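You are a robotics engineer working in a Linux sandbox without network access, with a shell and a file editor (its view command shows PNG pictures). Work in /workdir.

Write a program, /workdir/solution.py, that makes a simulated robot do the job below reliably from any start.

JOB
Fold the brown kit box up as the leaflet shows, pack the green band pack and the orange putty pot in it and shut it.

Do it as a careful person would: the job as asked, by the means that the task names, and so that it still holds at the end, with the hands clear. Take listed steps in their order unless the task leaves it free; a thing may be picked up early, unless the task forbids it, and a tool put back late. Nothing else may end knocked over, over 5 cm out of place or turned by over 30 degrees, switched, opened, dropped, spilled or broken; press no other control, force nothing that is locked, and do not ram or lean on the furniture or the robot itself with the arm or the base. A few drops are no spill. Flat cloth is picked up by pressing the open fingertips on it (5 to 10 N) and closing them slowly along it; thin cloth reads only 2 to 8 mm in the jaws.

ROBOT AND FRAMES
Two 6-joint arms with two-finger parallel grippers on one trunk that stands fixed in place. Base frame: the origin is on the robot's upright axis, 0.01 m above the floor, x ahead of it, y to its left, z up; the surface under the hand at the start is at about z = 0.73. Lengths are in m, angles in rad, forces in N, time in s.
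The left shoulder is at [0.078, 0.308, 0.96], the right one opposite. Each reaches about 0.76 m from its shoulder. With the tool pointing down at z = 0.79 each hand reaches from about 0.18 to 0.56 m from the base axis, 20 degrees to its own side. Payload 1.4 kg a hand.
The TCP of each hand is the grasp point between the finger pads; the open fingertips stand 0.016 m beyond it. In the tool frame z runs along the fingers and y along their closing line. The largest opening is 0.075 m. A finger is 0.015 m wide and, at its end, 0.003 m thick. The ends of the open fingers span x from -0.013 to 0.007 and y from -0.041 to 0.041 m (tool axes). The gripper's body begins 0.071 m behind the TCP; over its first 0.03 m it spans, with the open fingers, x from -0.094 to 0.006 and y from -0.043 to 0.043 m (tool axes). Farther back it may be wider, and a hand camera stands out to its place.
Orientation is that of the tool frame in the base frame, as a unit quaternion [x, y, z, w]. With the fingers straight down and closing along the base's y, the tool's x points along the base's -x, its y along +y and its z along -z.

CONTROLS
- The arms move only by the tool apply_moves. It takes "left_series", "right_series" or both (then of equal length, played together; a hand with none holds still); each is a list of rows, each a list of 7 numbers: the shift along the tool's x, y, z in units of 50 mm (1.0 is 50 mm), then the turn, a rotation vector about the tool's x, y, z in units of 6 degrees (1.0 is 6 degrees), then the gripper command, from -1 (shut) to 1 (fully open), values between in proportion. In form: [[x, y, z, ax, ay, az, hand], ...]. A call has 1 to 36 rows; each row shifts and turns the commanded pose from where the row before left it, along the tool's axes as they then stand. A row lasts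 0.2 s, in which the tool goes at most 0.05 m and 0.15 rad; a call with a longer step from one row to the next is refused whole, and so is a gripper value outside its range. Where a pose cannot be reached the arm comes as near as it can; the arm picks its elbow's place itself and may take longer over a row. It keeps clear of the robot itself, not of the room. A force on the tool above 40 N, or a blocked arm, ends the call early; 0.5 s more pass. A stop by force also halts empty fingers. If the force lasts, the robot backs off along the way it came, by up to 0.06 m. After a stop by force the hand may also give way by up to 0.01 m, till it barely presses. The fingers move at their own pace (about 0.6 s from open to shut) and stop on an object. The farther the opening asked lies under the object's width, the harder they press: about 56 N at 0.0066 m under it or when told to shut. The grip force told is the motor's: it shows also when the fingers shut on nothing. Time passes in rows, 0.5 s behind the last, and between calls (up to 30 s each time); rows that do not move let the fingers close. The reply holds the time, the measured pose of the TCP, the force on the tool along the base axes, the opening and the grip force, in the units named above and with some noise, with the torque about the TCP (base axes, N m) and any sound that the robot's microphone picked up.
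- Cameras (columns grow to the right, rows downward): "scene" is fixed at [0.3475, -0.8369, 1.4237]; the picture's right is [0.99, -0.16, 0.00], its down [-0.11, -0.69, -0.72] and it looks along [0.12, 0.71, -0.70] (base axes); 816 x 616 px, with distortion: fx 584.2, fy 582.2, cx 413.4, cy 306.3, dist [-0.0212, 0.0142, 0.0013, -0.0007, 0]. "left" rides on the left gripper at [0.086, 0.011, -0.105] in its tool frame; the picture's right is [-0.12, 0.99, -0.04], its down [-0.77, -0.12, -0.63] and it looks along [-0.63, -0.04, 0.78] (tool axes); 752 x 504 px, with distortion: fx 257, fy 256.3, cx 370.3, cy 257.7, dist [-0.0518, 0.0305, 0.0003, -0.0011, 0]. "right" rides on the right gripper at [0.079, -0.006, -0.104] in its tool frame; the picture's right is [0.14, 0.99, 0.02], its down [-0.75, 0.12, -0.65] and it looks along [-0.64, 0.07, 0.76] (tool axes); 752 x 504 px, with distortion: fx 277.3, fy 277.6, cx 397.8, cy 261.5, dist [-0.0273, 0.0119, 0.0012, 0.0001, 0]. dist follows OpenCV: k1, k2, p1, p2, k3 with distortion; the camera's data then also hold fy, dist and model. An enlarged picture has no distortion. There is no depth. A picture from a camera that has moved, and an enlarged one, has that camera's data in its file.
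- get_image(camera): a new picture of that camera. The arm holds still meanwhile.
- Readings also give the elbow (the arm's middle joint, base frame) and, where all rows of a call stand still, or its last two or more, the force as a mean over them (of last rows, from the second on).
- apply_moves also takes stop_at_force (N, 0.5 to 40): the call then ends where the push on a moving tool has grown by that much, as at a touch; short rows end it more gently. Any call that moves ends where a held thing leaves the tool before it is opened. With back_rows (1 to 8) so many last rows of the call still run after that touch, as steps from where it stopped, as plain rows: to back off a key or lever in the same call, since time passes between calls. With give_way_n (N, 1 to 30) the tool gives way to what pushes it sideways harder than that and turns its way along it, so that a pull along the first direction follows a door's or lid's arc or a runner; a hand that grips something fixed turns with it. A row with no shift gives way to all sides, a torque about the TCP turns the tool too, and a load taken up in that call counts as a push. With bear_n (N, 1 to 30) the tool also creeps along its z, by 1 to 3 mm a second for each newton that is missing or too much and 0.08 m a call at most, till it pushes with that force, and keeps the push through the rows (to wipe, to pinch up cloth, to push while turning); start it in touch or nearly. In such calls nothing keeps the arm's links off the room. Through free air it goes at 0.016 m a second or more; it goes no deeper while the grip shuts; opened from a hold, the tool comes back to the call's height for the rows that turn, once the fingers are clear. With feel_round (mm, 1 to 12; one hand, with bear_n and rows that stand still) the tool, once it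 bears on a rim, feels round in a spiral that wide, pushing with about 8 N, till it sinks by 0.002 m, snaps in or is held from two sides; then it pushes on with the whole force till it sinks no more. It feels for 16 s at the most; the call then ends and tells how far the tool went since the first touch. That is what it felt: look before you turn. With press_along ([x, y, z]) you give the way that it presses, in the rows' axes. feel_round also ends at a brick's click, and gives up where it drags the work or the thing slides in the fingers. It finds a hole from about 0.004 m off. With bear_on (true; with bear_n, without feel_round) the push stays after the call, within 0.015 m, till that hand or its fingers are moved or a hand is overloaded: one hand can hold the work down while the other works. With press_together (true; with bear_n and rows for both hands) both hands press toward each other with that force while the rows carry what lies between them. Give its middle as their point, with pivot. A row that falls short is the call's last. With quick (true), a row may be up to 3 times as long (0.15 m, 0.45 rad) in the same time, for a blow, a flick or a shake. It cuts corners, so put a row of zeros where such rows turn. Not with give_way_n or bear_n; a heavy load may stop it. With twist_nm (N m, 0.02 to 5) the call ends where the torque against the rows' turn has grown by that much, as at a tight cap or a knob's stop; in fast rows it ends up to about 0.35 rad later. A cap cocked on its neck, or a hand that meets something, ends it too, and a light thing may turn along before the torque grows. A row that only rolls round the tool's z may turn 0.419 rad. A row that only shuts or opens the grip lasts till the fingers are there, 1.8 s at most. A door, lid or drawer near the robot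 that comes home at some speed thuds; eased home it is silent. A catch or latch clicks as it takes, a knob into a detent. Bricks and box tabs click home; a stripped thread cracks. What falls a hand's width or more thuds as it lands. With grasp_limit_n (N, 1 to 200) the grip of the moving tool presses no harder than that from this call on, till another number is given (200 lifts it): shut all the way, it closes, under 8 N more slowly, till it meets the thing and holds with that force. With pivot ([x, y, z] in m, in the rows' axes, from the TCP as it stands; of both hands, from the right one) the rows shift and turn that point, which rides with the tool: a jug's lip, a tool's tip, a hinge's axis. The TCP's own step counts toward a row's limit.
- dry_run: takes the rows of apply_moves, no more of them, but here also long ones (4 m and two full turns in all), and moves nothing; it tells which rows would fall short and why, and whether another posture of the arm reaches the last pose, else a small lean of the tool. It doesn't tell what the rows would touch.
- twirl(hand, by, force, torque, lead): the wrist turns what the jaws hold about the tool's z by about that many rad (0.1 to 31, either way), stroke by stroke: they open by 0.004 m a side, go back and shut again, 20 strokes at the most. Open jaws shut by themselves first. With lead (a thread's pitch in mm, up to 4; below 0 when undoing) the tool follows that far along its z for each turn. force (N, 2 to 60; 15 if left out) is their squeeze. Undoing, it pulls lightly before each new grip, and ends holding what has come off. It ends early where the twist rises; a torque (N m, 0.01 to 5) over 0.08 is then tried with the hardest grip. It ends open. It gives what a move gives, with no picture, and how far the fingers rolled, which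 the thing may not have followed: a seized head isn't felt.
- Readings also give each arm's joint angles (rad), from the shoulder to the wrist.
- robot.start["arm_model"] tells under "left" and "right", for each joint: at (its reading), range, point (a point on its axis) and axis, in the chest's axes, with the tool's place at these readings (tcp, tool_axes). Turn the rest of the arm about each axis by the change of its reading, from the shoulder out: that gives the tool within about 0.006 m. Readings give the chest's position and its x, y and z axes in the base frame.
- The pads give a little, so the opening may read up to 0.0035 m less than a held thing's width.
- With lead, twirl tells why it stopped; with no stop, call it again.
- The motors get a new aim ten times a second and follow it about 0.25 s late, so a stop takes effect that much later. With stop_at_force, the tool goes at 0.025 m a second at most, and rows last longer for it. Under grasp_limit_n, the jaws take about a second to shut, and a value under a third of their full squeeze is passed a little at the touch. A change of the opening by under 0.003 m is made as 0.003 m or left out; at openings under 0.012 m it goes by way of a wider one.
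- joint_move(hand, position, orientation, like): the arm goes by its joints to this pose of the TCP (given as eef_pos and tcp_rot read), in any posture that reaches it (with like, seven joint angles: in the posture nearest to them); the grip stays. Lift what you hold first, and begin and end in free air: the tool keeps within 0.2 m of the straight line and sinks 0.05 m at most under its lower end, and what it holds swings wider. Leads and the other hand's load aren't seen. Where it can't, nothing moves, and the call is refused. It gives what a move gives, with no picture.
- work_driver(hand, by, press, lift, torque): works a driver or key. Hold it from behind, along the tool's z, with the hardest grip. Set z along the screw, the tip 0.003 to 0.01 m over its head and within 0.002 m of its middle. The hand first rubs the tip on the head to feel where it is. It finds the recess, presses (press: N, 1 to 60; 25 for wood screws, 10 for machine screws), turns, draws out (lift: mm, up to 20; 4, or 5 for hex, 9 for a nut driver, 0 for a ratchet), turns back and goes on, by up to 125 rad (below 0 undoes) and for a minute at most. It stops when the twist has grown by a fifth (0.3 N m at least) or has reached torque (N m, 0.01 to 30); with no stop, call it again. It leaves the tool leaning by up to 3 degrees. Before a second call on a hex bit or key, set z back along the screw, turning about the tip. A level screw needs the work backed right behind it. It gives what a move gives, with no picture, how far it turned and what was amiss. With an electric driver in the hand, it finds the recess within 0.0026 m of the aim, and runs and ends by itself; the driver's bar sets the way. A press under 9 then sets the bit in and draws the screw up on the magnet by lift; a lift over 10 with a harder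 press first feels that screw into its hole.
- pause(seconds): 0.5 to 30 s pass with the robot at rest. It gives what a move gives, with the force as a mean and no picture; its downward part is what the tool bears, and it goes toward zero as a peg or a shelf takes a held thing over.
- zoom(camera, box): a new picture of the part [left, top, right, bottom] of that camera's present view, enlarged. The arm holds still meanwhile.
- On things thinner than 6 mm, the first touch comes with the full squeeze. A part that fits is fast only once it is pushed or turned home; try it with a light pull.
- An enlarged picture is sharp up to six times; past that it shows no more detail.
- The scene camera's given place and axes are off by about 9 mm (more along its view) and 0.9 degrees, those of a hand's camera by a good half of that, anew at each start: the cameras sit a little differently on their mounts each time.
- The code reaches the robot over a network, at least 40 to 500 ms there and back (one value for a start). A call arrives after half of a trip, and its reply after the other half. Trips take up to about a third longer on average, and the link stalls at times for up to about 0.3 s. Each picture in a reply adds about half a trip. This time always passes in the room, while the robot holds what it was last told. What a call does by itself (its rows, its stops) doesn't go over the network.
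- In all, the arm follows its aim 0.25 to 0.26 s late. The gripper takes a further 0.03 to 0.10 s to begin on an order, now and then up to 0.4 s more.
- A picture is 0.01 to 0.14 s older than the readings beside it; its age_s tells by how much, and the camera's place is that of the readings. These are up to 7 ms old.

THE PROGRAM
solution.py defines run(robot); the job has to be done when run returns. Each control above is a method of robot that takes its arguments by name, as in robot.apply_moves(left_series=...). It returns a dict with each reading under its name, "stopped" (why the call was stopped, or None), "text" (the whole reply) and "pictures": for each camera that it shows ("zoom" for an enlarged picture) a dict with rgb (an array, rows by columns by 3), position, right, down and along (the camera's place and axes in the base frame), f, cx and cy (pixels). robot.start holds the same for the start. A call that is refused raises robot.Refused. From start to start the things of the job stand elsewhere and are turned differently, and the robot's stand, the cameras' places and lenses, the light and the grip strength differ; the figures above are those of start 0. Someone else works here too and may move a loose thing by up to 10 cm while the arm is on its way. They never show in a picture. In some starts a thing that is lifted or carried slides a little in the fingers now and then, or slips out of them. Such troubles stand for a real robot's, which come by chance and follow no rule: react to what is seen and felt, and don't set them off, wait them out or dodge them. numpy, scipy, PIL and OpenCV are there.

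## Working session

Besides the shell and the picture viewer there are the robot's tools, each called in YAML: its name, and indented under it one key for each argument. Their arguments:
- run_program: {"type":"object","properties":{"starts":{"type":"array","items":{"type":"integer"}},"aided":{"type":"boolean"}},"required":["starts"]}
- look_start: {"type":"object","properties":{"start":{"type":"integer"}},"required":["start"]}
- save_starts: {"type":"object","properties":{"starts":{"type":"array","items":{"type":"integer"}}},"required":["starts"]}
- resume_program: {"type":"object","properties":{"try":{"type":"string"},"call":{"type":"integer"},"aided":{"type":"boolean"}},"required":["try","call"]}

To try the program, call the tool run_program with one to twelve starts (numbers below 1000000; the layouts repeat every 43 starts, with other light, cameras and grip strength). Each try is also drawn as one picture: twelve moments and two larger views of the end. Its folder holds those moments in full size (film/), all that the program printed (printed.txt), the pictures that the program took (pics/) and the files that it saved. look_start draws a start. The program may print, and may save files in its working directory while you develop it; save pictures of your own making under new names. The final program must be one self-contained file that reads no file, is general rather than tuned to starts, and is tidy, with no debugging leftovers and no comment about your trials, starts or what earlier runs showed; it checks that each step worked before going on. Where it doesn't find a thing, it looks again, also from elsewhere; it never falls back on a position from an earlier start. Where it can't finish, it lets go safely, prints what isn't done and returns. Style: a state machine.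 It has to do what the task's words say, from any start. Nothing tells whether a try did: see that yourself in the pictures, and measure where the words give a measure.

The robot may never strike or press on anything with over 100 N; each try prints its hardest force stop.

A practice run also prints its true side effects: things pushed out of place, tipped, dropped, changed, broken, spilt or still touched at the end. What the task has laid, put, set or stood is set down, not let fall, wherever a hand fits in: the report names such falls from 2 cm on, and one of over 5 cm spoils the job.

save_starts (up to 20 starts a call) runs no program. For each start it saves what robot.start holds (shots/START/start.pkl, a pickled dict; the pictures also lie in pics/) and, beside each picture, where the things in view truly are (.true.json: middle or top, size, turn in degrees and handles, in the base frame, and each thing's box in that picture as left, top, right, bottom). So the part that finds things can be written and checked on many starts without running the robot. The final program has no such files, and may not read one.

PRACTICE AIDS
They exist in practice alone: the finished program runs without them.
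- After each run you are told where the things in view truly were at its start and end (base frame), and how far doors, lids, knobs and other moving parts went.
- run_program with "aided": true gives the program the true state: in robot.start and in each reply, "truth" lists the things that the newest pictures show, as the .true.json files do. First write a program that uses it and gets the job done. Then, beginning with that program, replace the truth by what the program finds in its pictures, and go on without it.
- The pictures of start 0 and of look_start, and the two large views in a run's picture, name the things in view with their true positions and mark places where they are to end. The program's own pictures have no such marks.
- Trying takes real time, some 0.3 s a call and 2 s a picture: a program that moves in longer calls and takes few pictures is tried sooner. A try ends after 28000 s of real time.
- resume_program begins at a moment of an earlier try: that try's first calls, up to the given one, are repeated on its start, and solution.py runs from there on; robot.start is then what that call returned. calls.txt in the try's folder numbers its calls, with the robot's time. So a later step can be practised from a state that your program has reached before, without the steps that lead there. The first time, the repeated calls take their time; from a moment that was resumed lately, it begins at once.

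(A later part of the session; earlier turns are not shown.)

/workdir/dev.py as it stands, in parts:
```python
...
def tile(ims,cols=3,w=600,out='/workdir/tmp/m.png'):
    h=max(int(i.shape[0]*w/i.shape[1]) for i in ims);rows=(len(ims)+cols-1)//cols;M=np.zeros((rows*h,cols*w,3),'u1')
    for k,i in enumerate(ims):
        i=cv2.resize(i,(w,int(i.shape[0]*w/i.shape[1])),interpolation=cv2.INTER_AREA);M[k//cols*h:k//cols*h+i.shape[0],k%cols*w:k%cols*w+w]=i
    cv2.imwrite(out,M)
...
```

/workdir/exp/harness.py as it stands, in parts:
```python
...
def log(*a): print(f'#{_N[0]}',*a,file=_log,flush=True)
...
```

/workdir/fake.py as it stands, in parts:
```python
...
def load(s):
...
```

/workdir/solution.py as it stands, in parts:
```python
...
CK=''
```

```bash
cd /workdir && ./L 072:17 297 373 -v | grep -vE "stand|planned" | cut -c1-330; ./L 072:17 402 460 -v | grep -vE "stand|planned|Grip"| cut -c1-330; for r in $(ls runs | grep -E "^0(4|5)[0-9]_"); do if grep -qi "click" runs/$r/log.txt; then echo -n "$r "; fi; done; ls exp
```

```text
/workdir/runs/072_start17
#297 fit l 0.77 [402 -58] 6 d [-0 8 1] 1 front=41/42 rim=23~5/22 inner=8~5/8 CK
#301 fit r 0.91 [402 -60] 7 d [0 6 0] 2 
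#309 fit l 0.70 [402 -60] 6 d [-0 6 1] 1 
#313 t609.0 left tip [8.2 86.8 72.6] lag [-2.8 2.3 3.6] F [-0.4 1.9 4.7] gap 56.7 0.1 tilt [6.8 9.5]
#314 drive 162 158 4 3 | 170 165 4.3 4 | 177 172 4.9 5 | 184 175 5.5 5 | 187 177 7.3 6 | 189 178 9.4 6 | 190 178 11.8 6
#321 t619.1 left tip [7.2 80.4 67.1] lag [-1.1 2.2 -3.2] F [2.9 -1.4 -0.2] gap 57.4 0.1 tilt [7.3 10.3]
#322 drive 162 159 4 4 | 171 168 4.0 5 | 180 177 4.0 5 | 189 185 4.0 6 | 197 190 4.3 6 | 202 196 5.5 6 | 208 210 6.4 5 | 222 221 4.9 4 | 233 230 4.3 3
#331 TEXT stopped in row 1 (left hand): the held thing left the tool; the commanded pose is now the measured one ['stopped in row 1 (left hand): the held thing left the tool; the commanded pose is now the measured one']
#331 TROUBLE a move was cut short
#339 fit lr 0.79 [404 -60] 6 d [1 6 1] 1 front=54/53 rim=26~5/28 inner=51~4/50
#341 fit r 0.87 [403 -59] 7 d [0 7 1] 2 
#349 fit l 0.83 [404 -60] 7 d [1 6 1] 2 
#353 t687.7 left tip [6.5 91.8 68.4] lag [-0.7 5.5 0.6] F [-3.2 3.6 2.3] gap 54.9 0.0 tilt [4.6 11.3]
#354 drive 162 160 4 8 | 172 171 3.7 5 | 183 180 3.1 1 | 192 186 3.1 4 | 198 189 4.0 5 | 201 191 5.8 6 | 203 192 7.9 6 | 204 193 10.3 6 | 205 194 12.7 5
#363 t698.8 left tip [6.4 79.6 63.4] lag [0.9 1.5 -5.3] F [2 -0.9 -2.7] gap 59.2 0.0 tilt [4.8 12.9]
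#364 drive 162 162 4 8 | 174 171 3.1 13 | 183 197 3.1 18 | 209 249 1 9
#369 t707.4 left tip [4.5 118.6 38.3] lag [-5.5 41.7 5] F [-3.7 13.3 8.4] gap 3.5 11.0 tilt [5.7 -8.6]
#373 fit r 0.34 [403 -59] 5 d [-1 52 1] 1 front=89/28 rim=57/26 inner=122/36 near=88/77 nfe=90/63 far=88/77 ffe=90/80
#373 TROUBLE the box does not look as expected
/workdir/runs/072_start17
#402 fit l 0.46 [406 -70] 5 d [6 2 2] 1 inner=42~4/38 nfe=70/78
#406 t796.7 left tip [19.5 89.5 68.1] lag [-0.5 4 1.3] F [-0.3 1.3 2.2] gap 57.7 0.1 tilt [3.2 11.5]
#407 drive 162 159 4 12 | 171 167 4.0 14 | 179 172 4.3 20 | 184 224 5.5 19 | 236 270 1 18
#413 t805.9 left tip [16.7 123 37.9] lag [-6.1 46.3 4.4] F [8.4 5.8 8.6] gap 2.8 19.1 tilt [5.3 -9.5]
#417 fit r 0.00 [400 -372] 29 d [-2 -254 2] 26 front=89/30 rim=57/25 inner=122/37 near=88/79 nfe=90/76 far=88/77 ffe=90/70
#417 TROUBLE the box does not look as expected
#426 fit lr 0.75 [402 -106] 4 d [-0 5 2] 1 front=40/41 rim=22~5/24 inner=41~5/38
#429 fit r 0.59 [402 -106] 4 d [-0 5 2] 1 
#430 t863.1 right tip [-90.7 -1 25.2] lag [0.8 -0.6 -0.8] F [0.2 0.2 0.1] gap 6.6 0.6 tilt [0.2 -1]
#434 fit rs 0.54 [401 -64] 5 d [1 5 2] 1 
#436 fit r 0.69 [402 -64] 5 d [2 5 2] 1 
#445 fit l 0.62 [402 -66] 4 d [2 3 2] 0 
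#449 t892.2 left tip [5.4 86.4 71.1] lag [-1.2 2.2 1.4] F [-4.1 3 0.9] gap 55.6 0.0 tilt [6.9 8]
#450 drive 162 158 4 8 | 170 169 4.3 9 | 181 185 3.7 15 | 197 226 1.6 17 | 238 270 1 19
#456 t900.9 left tip [1 119.4 40.5] lag [-6.9 42.6 7.2] F [8.7 6.1 7.8] gap 2.8 25.2 tilt [9.1 -8.5]
#460 fit r 0.00 [400 -356] 37 d [-2 -242 2] 35 front=89/31 rim=57/25 inner=122/35 near=88/79 nfe=90/76 far=88/73 ffe=90/77
#460 TROUBLE the box does not look as expected
052_start0 053_start0 e1.py
e10.py
e11.py
e12.py
e13.py
e14.py
e15.py
e16.py
e17.py
e18.py
e19.py
e2.py
e3.py
e4.py
e5.py
e6.py
e7.py
e8.py
e9.py
fakehooks.py
harness.py
job.py
p0.py
rig0.py
```

```bash
cd /workdir && ./L 052 -v | cut -c1-400 | head -40; ./L 053 -v | cut -c1-300 | head -30; grep -l "drive" runs/0[345]*/log.txt | tr '\n' ' '
```

```text
/workdir/runs/052_start0
#373 A front=90.0 rim=70.1 inner=110.0 near=88.3 far=88.3
#377 A front=90.0 rim=69.2 inner=110.8 near=88.3 far=88.3
#381 [4.3 86.6 42.3] 30.9
#382 A front=90.0 rim=70.2 inner=109.9 near=88.3 far=88.3
#384 A front=89.9 rim=70.6 inner=109.5 near=88.4 far=88.4
#388 A front=90.0 rim=69.7 inner=110.3 near=88.3 far=88.3
#392 [3.5 85.2 41.9] 32.3
#393 A front=89.9 rim=70.7 inner=109.4 near=88.4 far=88.4
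#395 A front=89.9 rim=71.1 inner=109.0 near=88.4 far=88.4
#395 CHECKPOINT 
#396 TEXT None ['heard: click, click']
#397 A front=89.5 rim=88.1 inner=92.0 near=89.1 far=89.1
#398 24.1
#399 A front=89.6 rim=89.3 inner=91.2 near=89.2 far=89.2
#400 11.1
#401 A front=89.6 rim=89.3 inner=91.2 near=89.2 far=89.2
#402 4.6
#403 A front=89.5 rim=88.0 inner=91.3 near=89.2 far=89.2
#404 1.7
#405 A front=89.5 rim=88.0 inner=91.3 near=89.2 far=89.2
#406 -1.4
#407 A front=89.5 rim=88.0 inner=91.3 near=89.2 far=89.2

/workdir/runs/053_start0
#397 TEXT None ['heard: click, click']
#400 fit l82/82 box [380 -148 735] 10.3 d [-13 -3 3] -1 front=90/90 rim=88/88 inner=91/91 near=89/89 nfe=90/90 nbe=73/73 far=89/89 ffe=82 fbe=72/72
#400 roomiest 19.7 0 Grip right near at-0 f1 p-2 g0
#404 fit r84/92 box [385 -145 735] 10.7 d [-8 0 3] 0 
#406 fit r85/120 box [384 -146 735] 10.8 d [-9 -1 3] 0 
#407 t664.2 right tip [-90.7 0.4 25.7] lag [0.8 0.5 -0.3] F [-2.9 -1.9 2.7] gap 5.3 0.1 tilt [0.1 -2.2]
#410 fit r77/97 s284/296 box [378 -5 735] 1.0 d [-10 5 3] 0 ffe=90/90
#410 CHECKPOINT 
#410 roomiest 14.7 5 Prise right far wing at3 f1 p11 g43 Hold left [-46 -211] lean [-13 9] x [-0.7 -0.7]
#415 fit l202/213 box [378 -10 735] 0.9 d [-10 -0 3] 0 
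#425 fit r88/89 box [377 -11 736] 1.0 d [-11 -1 4] 0 
#430 t713.4 right tip [118.7 -209.2 1.7] lag [0 -2.1 4] F [-6.7 -1.3 6.5] gap 43.7 0.0 tilt [7.2 -10.3]
#431 t716.1 right tip [103.6 -210.4 0.8] lag [65.3 4.4 -3.9] F [8.4 1.4 3] gap 44.8 5.6 tilt [7.8 -10.5]
#433 t722.7 right tip [95.5 -209.8 30.1] lag [53.5 4.9 -2.7] F [12.7 -0.1 2.2] gap 44.5 5.6 tilt [7.6 -10.2] fw=40.1
#437 fit r88/91 box [377 -13 736] 1.0 d [-11 -3 4] 0 fw=15~2/15
#437 CHECKPOINT 
#437 roomiest 16.9 11 Push right far wing at6 f1 p-2 g47 Hold left [-42 -181] lean [-9 25] x [0.6 0.8]
#442 fit l114/115 box [377 -11 736] 1.3 d [-11 -1 4] 0 
#451 fit r94/95 box [377 -12 736] 1.3 d [-12 -1 4] 0 
#455 t768.9 right tip [80 -219.7 32.1] lag [24.2 1.8 -2.8] F [9.3 1.1 -1.1] gap 47.1 2.3 tilt [7.8 1.1] fw=65.1
#457 drive 76 75 2.7 2 fw=76.7 | 91 89 2.8 3 fw=89.2 | 105 112 3.0 3 fw=112.7 | 128 130 2.3 2 fw=128.9 | 146 148 2.1 2 fw=145.5 | 164 162 1.9 1 fw=158.0 | 165 165 2.1 2 fw=160.6
#471 t783.3 right tip [32.5 -219.8 12.9] lag [4.5 3.6 1.8] F [-3.4 -1 4.7] gap 46.7 0.5 tilt [7.4 1.3] 
#475 fit r97/98 box [375 -13 736] 1.3 d [-14 -2 4] 0 fw=95/95
#475 CHECKPOINT 

runs/030_start0/log.txt runs/031_start0/log.txt runs/032_start0/log.txt runs/033_start0/log.txt runs/034_start0/log.txt runs/035_start0/log.txt runs/036_start0/log.txt runs/048_start0/log.txt runs/053_start0/log.txt runs/054_start0/log.txt 
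```

```bash
cd /workdir && ./L 048 -v | cut -c1-1500 | head -24; ./L 036 284 400 -v | cut -c1-1200 | head -14
```

```text
/workdir/runs/048_start0
#284 roomiest 9.5 9 Clasp left inner at13 f1 p0 l28 g0 Hold right [-58 76] lean [-17 -9] x [-0.3 1]
#284 roomiest 10.2 3 Roll left inner at13 f1 p0 g0 Hold right [-1 -65] lean [-24 -12] x [-0.9 0]
#286 fit l128/129 box [385 -152 735] 11.4 d [-15 -2 3] -1 front=40/40 rim=25/25 inner=8/8 near=75/74 nfe=77/77 nbe=73/73 far=75/74 ffe=82/81 fbe=72/72
#290 t527.0 left tip [15.5 84.5 72.9] lag [2 -2.1 5.3] F [1 1.9 5] gap 56.6 0.5 tilt [-0.4 10.8] front=78.1 rim=49.2 inner=18.7 nfe=87.7 ffe=86.8
#292 drive 162 160 4 3 | 172 170 3.7 5 | 182 176 3.4 7 | 188 179 4.3 6 | 191 180 6.1 6 | 192 181 8.5 5 | 193 183 10.9 4 | 195 185 13.0 3 front=93.6 rim=42.1 inner=45.6 near=81.1 nfe=116.1 far=81.2 ffe=114.5
#301 t538.4 left tip [14.8 76.8 68] lag [1.9 -1.3 -1.2] F [4.4 -5.6 -0.3] gap 60.4 0.0 tilt [-0 11.7] front=83.6 inner=32.5 nfe=88.1 ffe=88.1
#303 drive 162 159 4 3 | 171 168 4.0 3 | 180 176 4.0 3 | 188 184 4.3 2 | 196 189 4.6 3 | 201 194 5.8 2 | 206 199 7.0 1 | 211 214 8.2 4 | 226 222 6.4 4 | 234 227 6.7 4 | 239 234 7.9 4 | 246 242 8.5 4 front=89.0 inner=107.7 near=85.8 far=85.8
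#316 t554.2 left tip [13.2 71 27.3] lag [0.4 0 1] F [3.9 -2.7 -0.4] gap 27.4 3.2 tilt [0.1 26.2] rim=44.9 inner=100.1
#317 CHECKPOINT 
#320 fit r89/91 box [388 -148 735] 11.7 d [-11 2 3] 0 
#323 [-61.8 76.1 57.1] 13.3 
#325 [-64.6 79.6 54.8] 22.5 rim=50.2 inner=96.5
#327 [-69.4 77.7 50.8] 22.4 
#329 [-72.4 77.3 47] 31.7 rim=73.4 inner=74.7 back=-2.2 rim=91.8 inner=70.0 near=89.3 far=89.3 rim=76.2 back=-0.0
#336 t588.1 left tip [16.7 62.7 26.9] lag [4 -14.6 7.5] F [-4.2 5.2 5.2] gap 13.7 21.1 tilt [-0.3 6.5] inner=91.1
#338 t589.6 left tip [13.5 70.7 24] lag [0.7 -6.4 4] F [-4.2 7.2 1.7] gap 17.9 0.3 tilt [0.3 4.6] inner=85.8
#339 CHECKPOINT 12

/workdir/runs/036_start0
#284 fit l115/123 box [385 -150 735] 11.7 d [-15 -0 3] 0 front=40/40 rim=25/25 inner=8/8 nfe=77/77 ffe=82/81
#284 CHECKPOINT 11
#284 roomiest 10.3 -1 Roll left inner at-1 f1 p-1 g0 Hold right [-1 -65] lean [-24 -12] x [-0.9 0]
#286 fit l136/137 box [384 -152 735] 11.4 d [-16 -2 3] -1 
#290 t527.1 left tip [6.4 88.4 67.9] lag [3.3 -5.2 6.4] F [1.2 2.2 6.3] gap 47.9 0.4 tilt [-2.4 13.1] front=76.0 rim=50.9 inner=18.6 nfe=85.6 ffe=85.0
#292 t529.1 left tip [6.6 74.3 59.8] lag [3.5 -11.7 9.8] F [-2 4.4 7] gap 50.9 0.7 tilt [-2.3 14.9] front=88.1 nfe=105.5 ffe=104.4
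#294 t531.0 left tip [6.2 65.4 53.4] lag [3 -15.2 14.3] F [-1.6 6 12.7] gap 48.3 0.6 tilt [-1.7 14.8] front=94.4 inner=21.1 near=78.5 nfe=116.8 far=79.0 ffe=115.6
#296 t533.0 left tip [5.2 60.5 50.7] lag [1.8 -16.1 21.4] F [1.6 8.8 22.5] gap 39.1 0.1 tilt [-0.8 12.9] rim=48.4 inner=31.8
#298 t535.5 left tip [3.5 64.7 46] lag [0.4 -10.2 23.3] F [3.6 7.5 27] gap 29.3 27.9 tilt [0.5 8] rim=35.4 inner=54.0 near=80.8
#300 t537.5 left tip [3.5 65.5 45.1] lag [0.9 -14.1 25] F [6.4 2.9 28.6] gap 27.7 45.9 tilt [0.2 4.9] rim=28.9 inner=63.7 far=81.5
#302 t543.6 left tip [3.7 68.3 43.5] lag [1.1 -11.4 23.2] F [1.5 4.2 28.7] gap 25.1 20.6 tilt [-0.2 3.7] rim=33.0 near=83.5
#305 fit l83/88 box [385 -153 735] 11.3 d [-14 -3 3] -1 front=71/70 inner=38/38 near=80/79 nfe=85/85 far=78/79 ffe=85/85
#305 CHECKPOINT 12
```

```bash
cd /workdir && python3 - <<'E'
import pickle,glob
last=None
for f in sorted(glob.glob('runs/072_start1/fit*.pkl')):
    T=pickle.load(open(f,'rb'))['truth']
    for n,t in T.items():
        if 'shorts' in n and t['centre']!=last: last=t['centre'];print(f[-7:-4],last,end='; ')
E
ls runs/072_start1/film; python3 - <<'E'
import sys;sys.path.insert(0,'/workdir')
from dev import *
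fs=sorted(glob.glob('/workdir/runs/072_start1/film/*'));tile([cv2.imread(f) for f in (fs[0],fs[1],fs[2],fs[3],fs[7],fs[11])],3,520)
E
```

```text
025 [0.344, -0.61, 0.778]; 125 [0.384, -0.565, 0.777]; 386 [0.383, -0.575, 0.777]; 465 [0.382, -0.573, 0.776]; 00_0s.png
01_51s.png
02_128s.png
03_212s.png
04_334s.png
05_527s.png
06_792s.png
07_864s.png
08_987s.png
09_1167s.png
10_1458s.png
11_1602s.png
```

View /workdir/tmp/m.png

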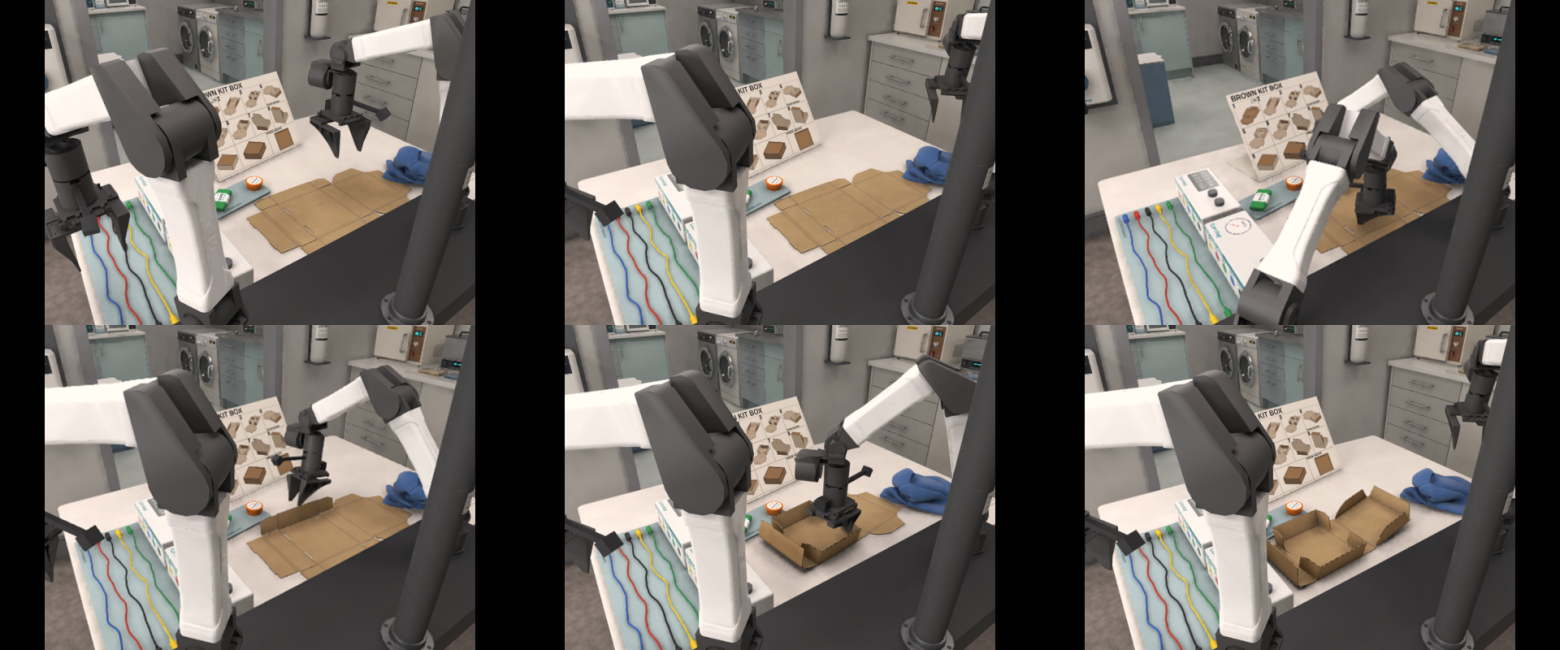

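```bash
cd /workdir && cat > P <<'E'
#!/usr/bin/env python3
"""prise summary: ./P runprefix"""
import sys,glob,re
for d in sorted(glob.glob('/workdir/runs/'+sys.argv[1]+'*')):
    L=[re.sub(r'\s+',' ',l).replace('[ ','[').replace(' ]',']').replace('. ',' ').replace('.]',']') for l in open(d+'/log.txt')]
    for i,l in enumerate(L):
        if 'Prise' in l:
            j=next((k for k in range(i+1,len(L)) if ' CK ' in L[k] or 'TROUBLE' in L[k]),len(L)-1)
            h=l.split('Prise ')[1].split()[0];w=[x for x in L[i:j] if h+' tip' in x]
            r=lambda x:' '.join(f'{float(v):.0f}' for v in x.split())
            res=' '.join(re.findall(r'\w+=\S+',L[j-1]))
            if len(sys.argv)>2 and sum(float(x) for x in re.findall(r'/(-?\d+)',res))>9: continue
            print(d.split('start')[1],l.split()[0],l.split('Prise ')[1].split(' Hold')[0],'|',' | '.join(re.search(r'tip \[(.*?)\]',x)[1]+' F '+r(re.search(r'F \[(.*?)\]',x)[1]) for x in w),'|',res)
E
chmod +x P; ./P 072
```

```text
1 #21 right far at-37 f1 p12 g48 | 126.8 42.7 -0.7 F 0 -2 8 | 110.2 41.1 1.3 F 13 1 1 | 101.4 41.6 35.4 F 13 -0 2 | far=4~5/15
1 #48 right far at-37 f1 p12 g51 | 125 41.8 2.3 F -0 -2 8 | 105.7 40.7 2.1 F 11 0 5 | 64 36.9 34.6 F 10 2 -1 | far=43/48
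1 #97 left near at-4 f-1 p22 g44 | -130.1 -8.3 2.7 F -3 8 10 | -115.3 -4.6 4.5 F -10 -4 4 | -104.6 -4.8 35.7 F -11 1 1 | near=18/18
1 #241 left inner at-1 f1 p-0 g47 | -0.5 174.4 -0.8 F -1 2 8 | 4.9 160.6 2 F 4 9 4 | 12.6 104 60.5 F -4 4 0 | front=-1/0 rim=4~5/0 inner=1~5/0
1 #268 left inner at0 f1 p-0 g48 | 0.7 173.2 0.1 F 5 -1 7 | 4 159.5 2.4 F -5 14 -0 | 6.3 117 59.3 F -1 2 3 | front=4/1 rim=20~5/30 inner=17~5/8
1 #460 right far wing at9 f1 p10 g55 | 111.5 -217.2 2.5 F -6 -4 9 | 96.9 -218 0.4 F 11 -0 6 | 91.8 -217.8 29 F 13 1 2 | fw=15/18
1 #508 left near wing at-10 f-1 p27 g40 | -121.9 -224.7 4.8 F -0 -0 9 | -111 -222.4 4 F -9 -2 10 | -98.6 -222.3 27.3 F -13 8 1 | nw=12/14
1 #586 right flap at-34 f-1 p17 g50 | 37.4 -317.9 2.4 F -2 -0 12 | 36.5 -302.9 3.6 F 2 -9 6 | 37 -294 30.4 F -1 -11 0 | flap=13/14
1 #633 right lid at4 f-1 p2 g65 | -2 -282.7 1.4 F -4 0 11 | -2.8 -261.3 0.6 F 4 -8 10 | -1.9 -217.9 97 F 0 -8 2 | front=80/13 rim=59~4/31 inner=116~4/48 lid=16/16
17 #21 right far at-35 f-1 p6 g40 | 131.6 40.1 -0.7 F -4 -5 9 | 115.3 39.6 1.9 F 15 2 4 | 62 26.8 38.5 F 4 4 -1 | far=4/2
17 #46 left far at-59 f-1 p-24 g65 | 118.7 54.8 2.1 F -7 4 7 | 100.9 55.6 2.8 F 10 2 4 | 60.4 61.2 33.6 F 7 -0 2 | far=42/42
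17 #95 right near at-32 f-1 p-18 g48 | -129.2 -28.3 0.8 F -2 -8 15 | -114.5 -30.1 2.4 F -16 -7 14 | -55 -30.2 47 F 1 -0 -3 | near=6/6
17 #120 right near at-32 f-1 p-26 g47 | -129.7 -28.6 2.3 F -2 -4 9 | -113.8 -30.6 3.1 F -19 -6 15 | -73.1 -31 41.5 F -5 1 -2 | near=42/42
17 #247 left inner at-1 f1 p3 g57 | -5.7 170.2 -0.7 F -2 2 10 | -5.2 156.3 1.6 F -4 13 6 | 5.4 102.6 56.3 F -5 4 -0 | front=1/0 rim=5~5/8 inner=5~5/4
```

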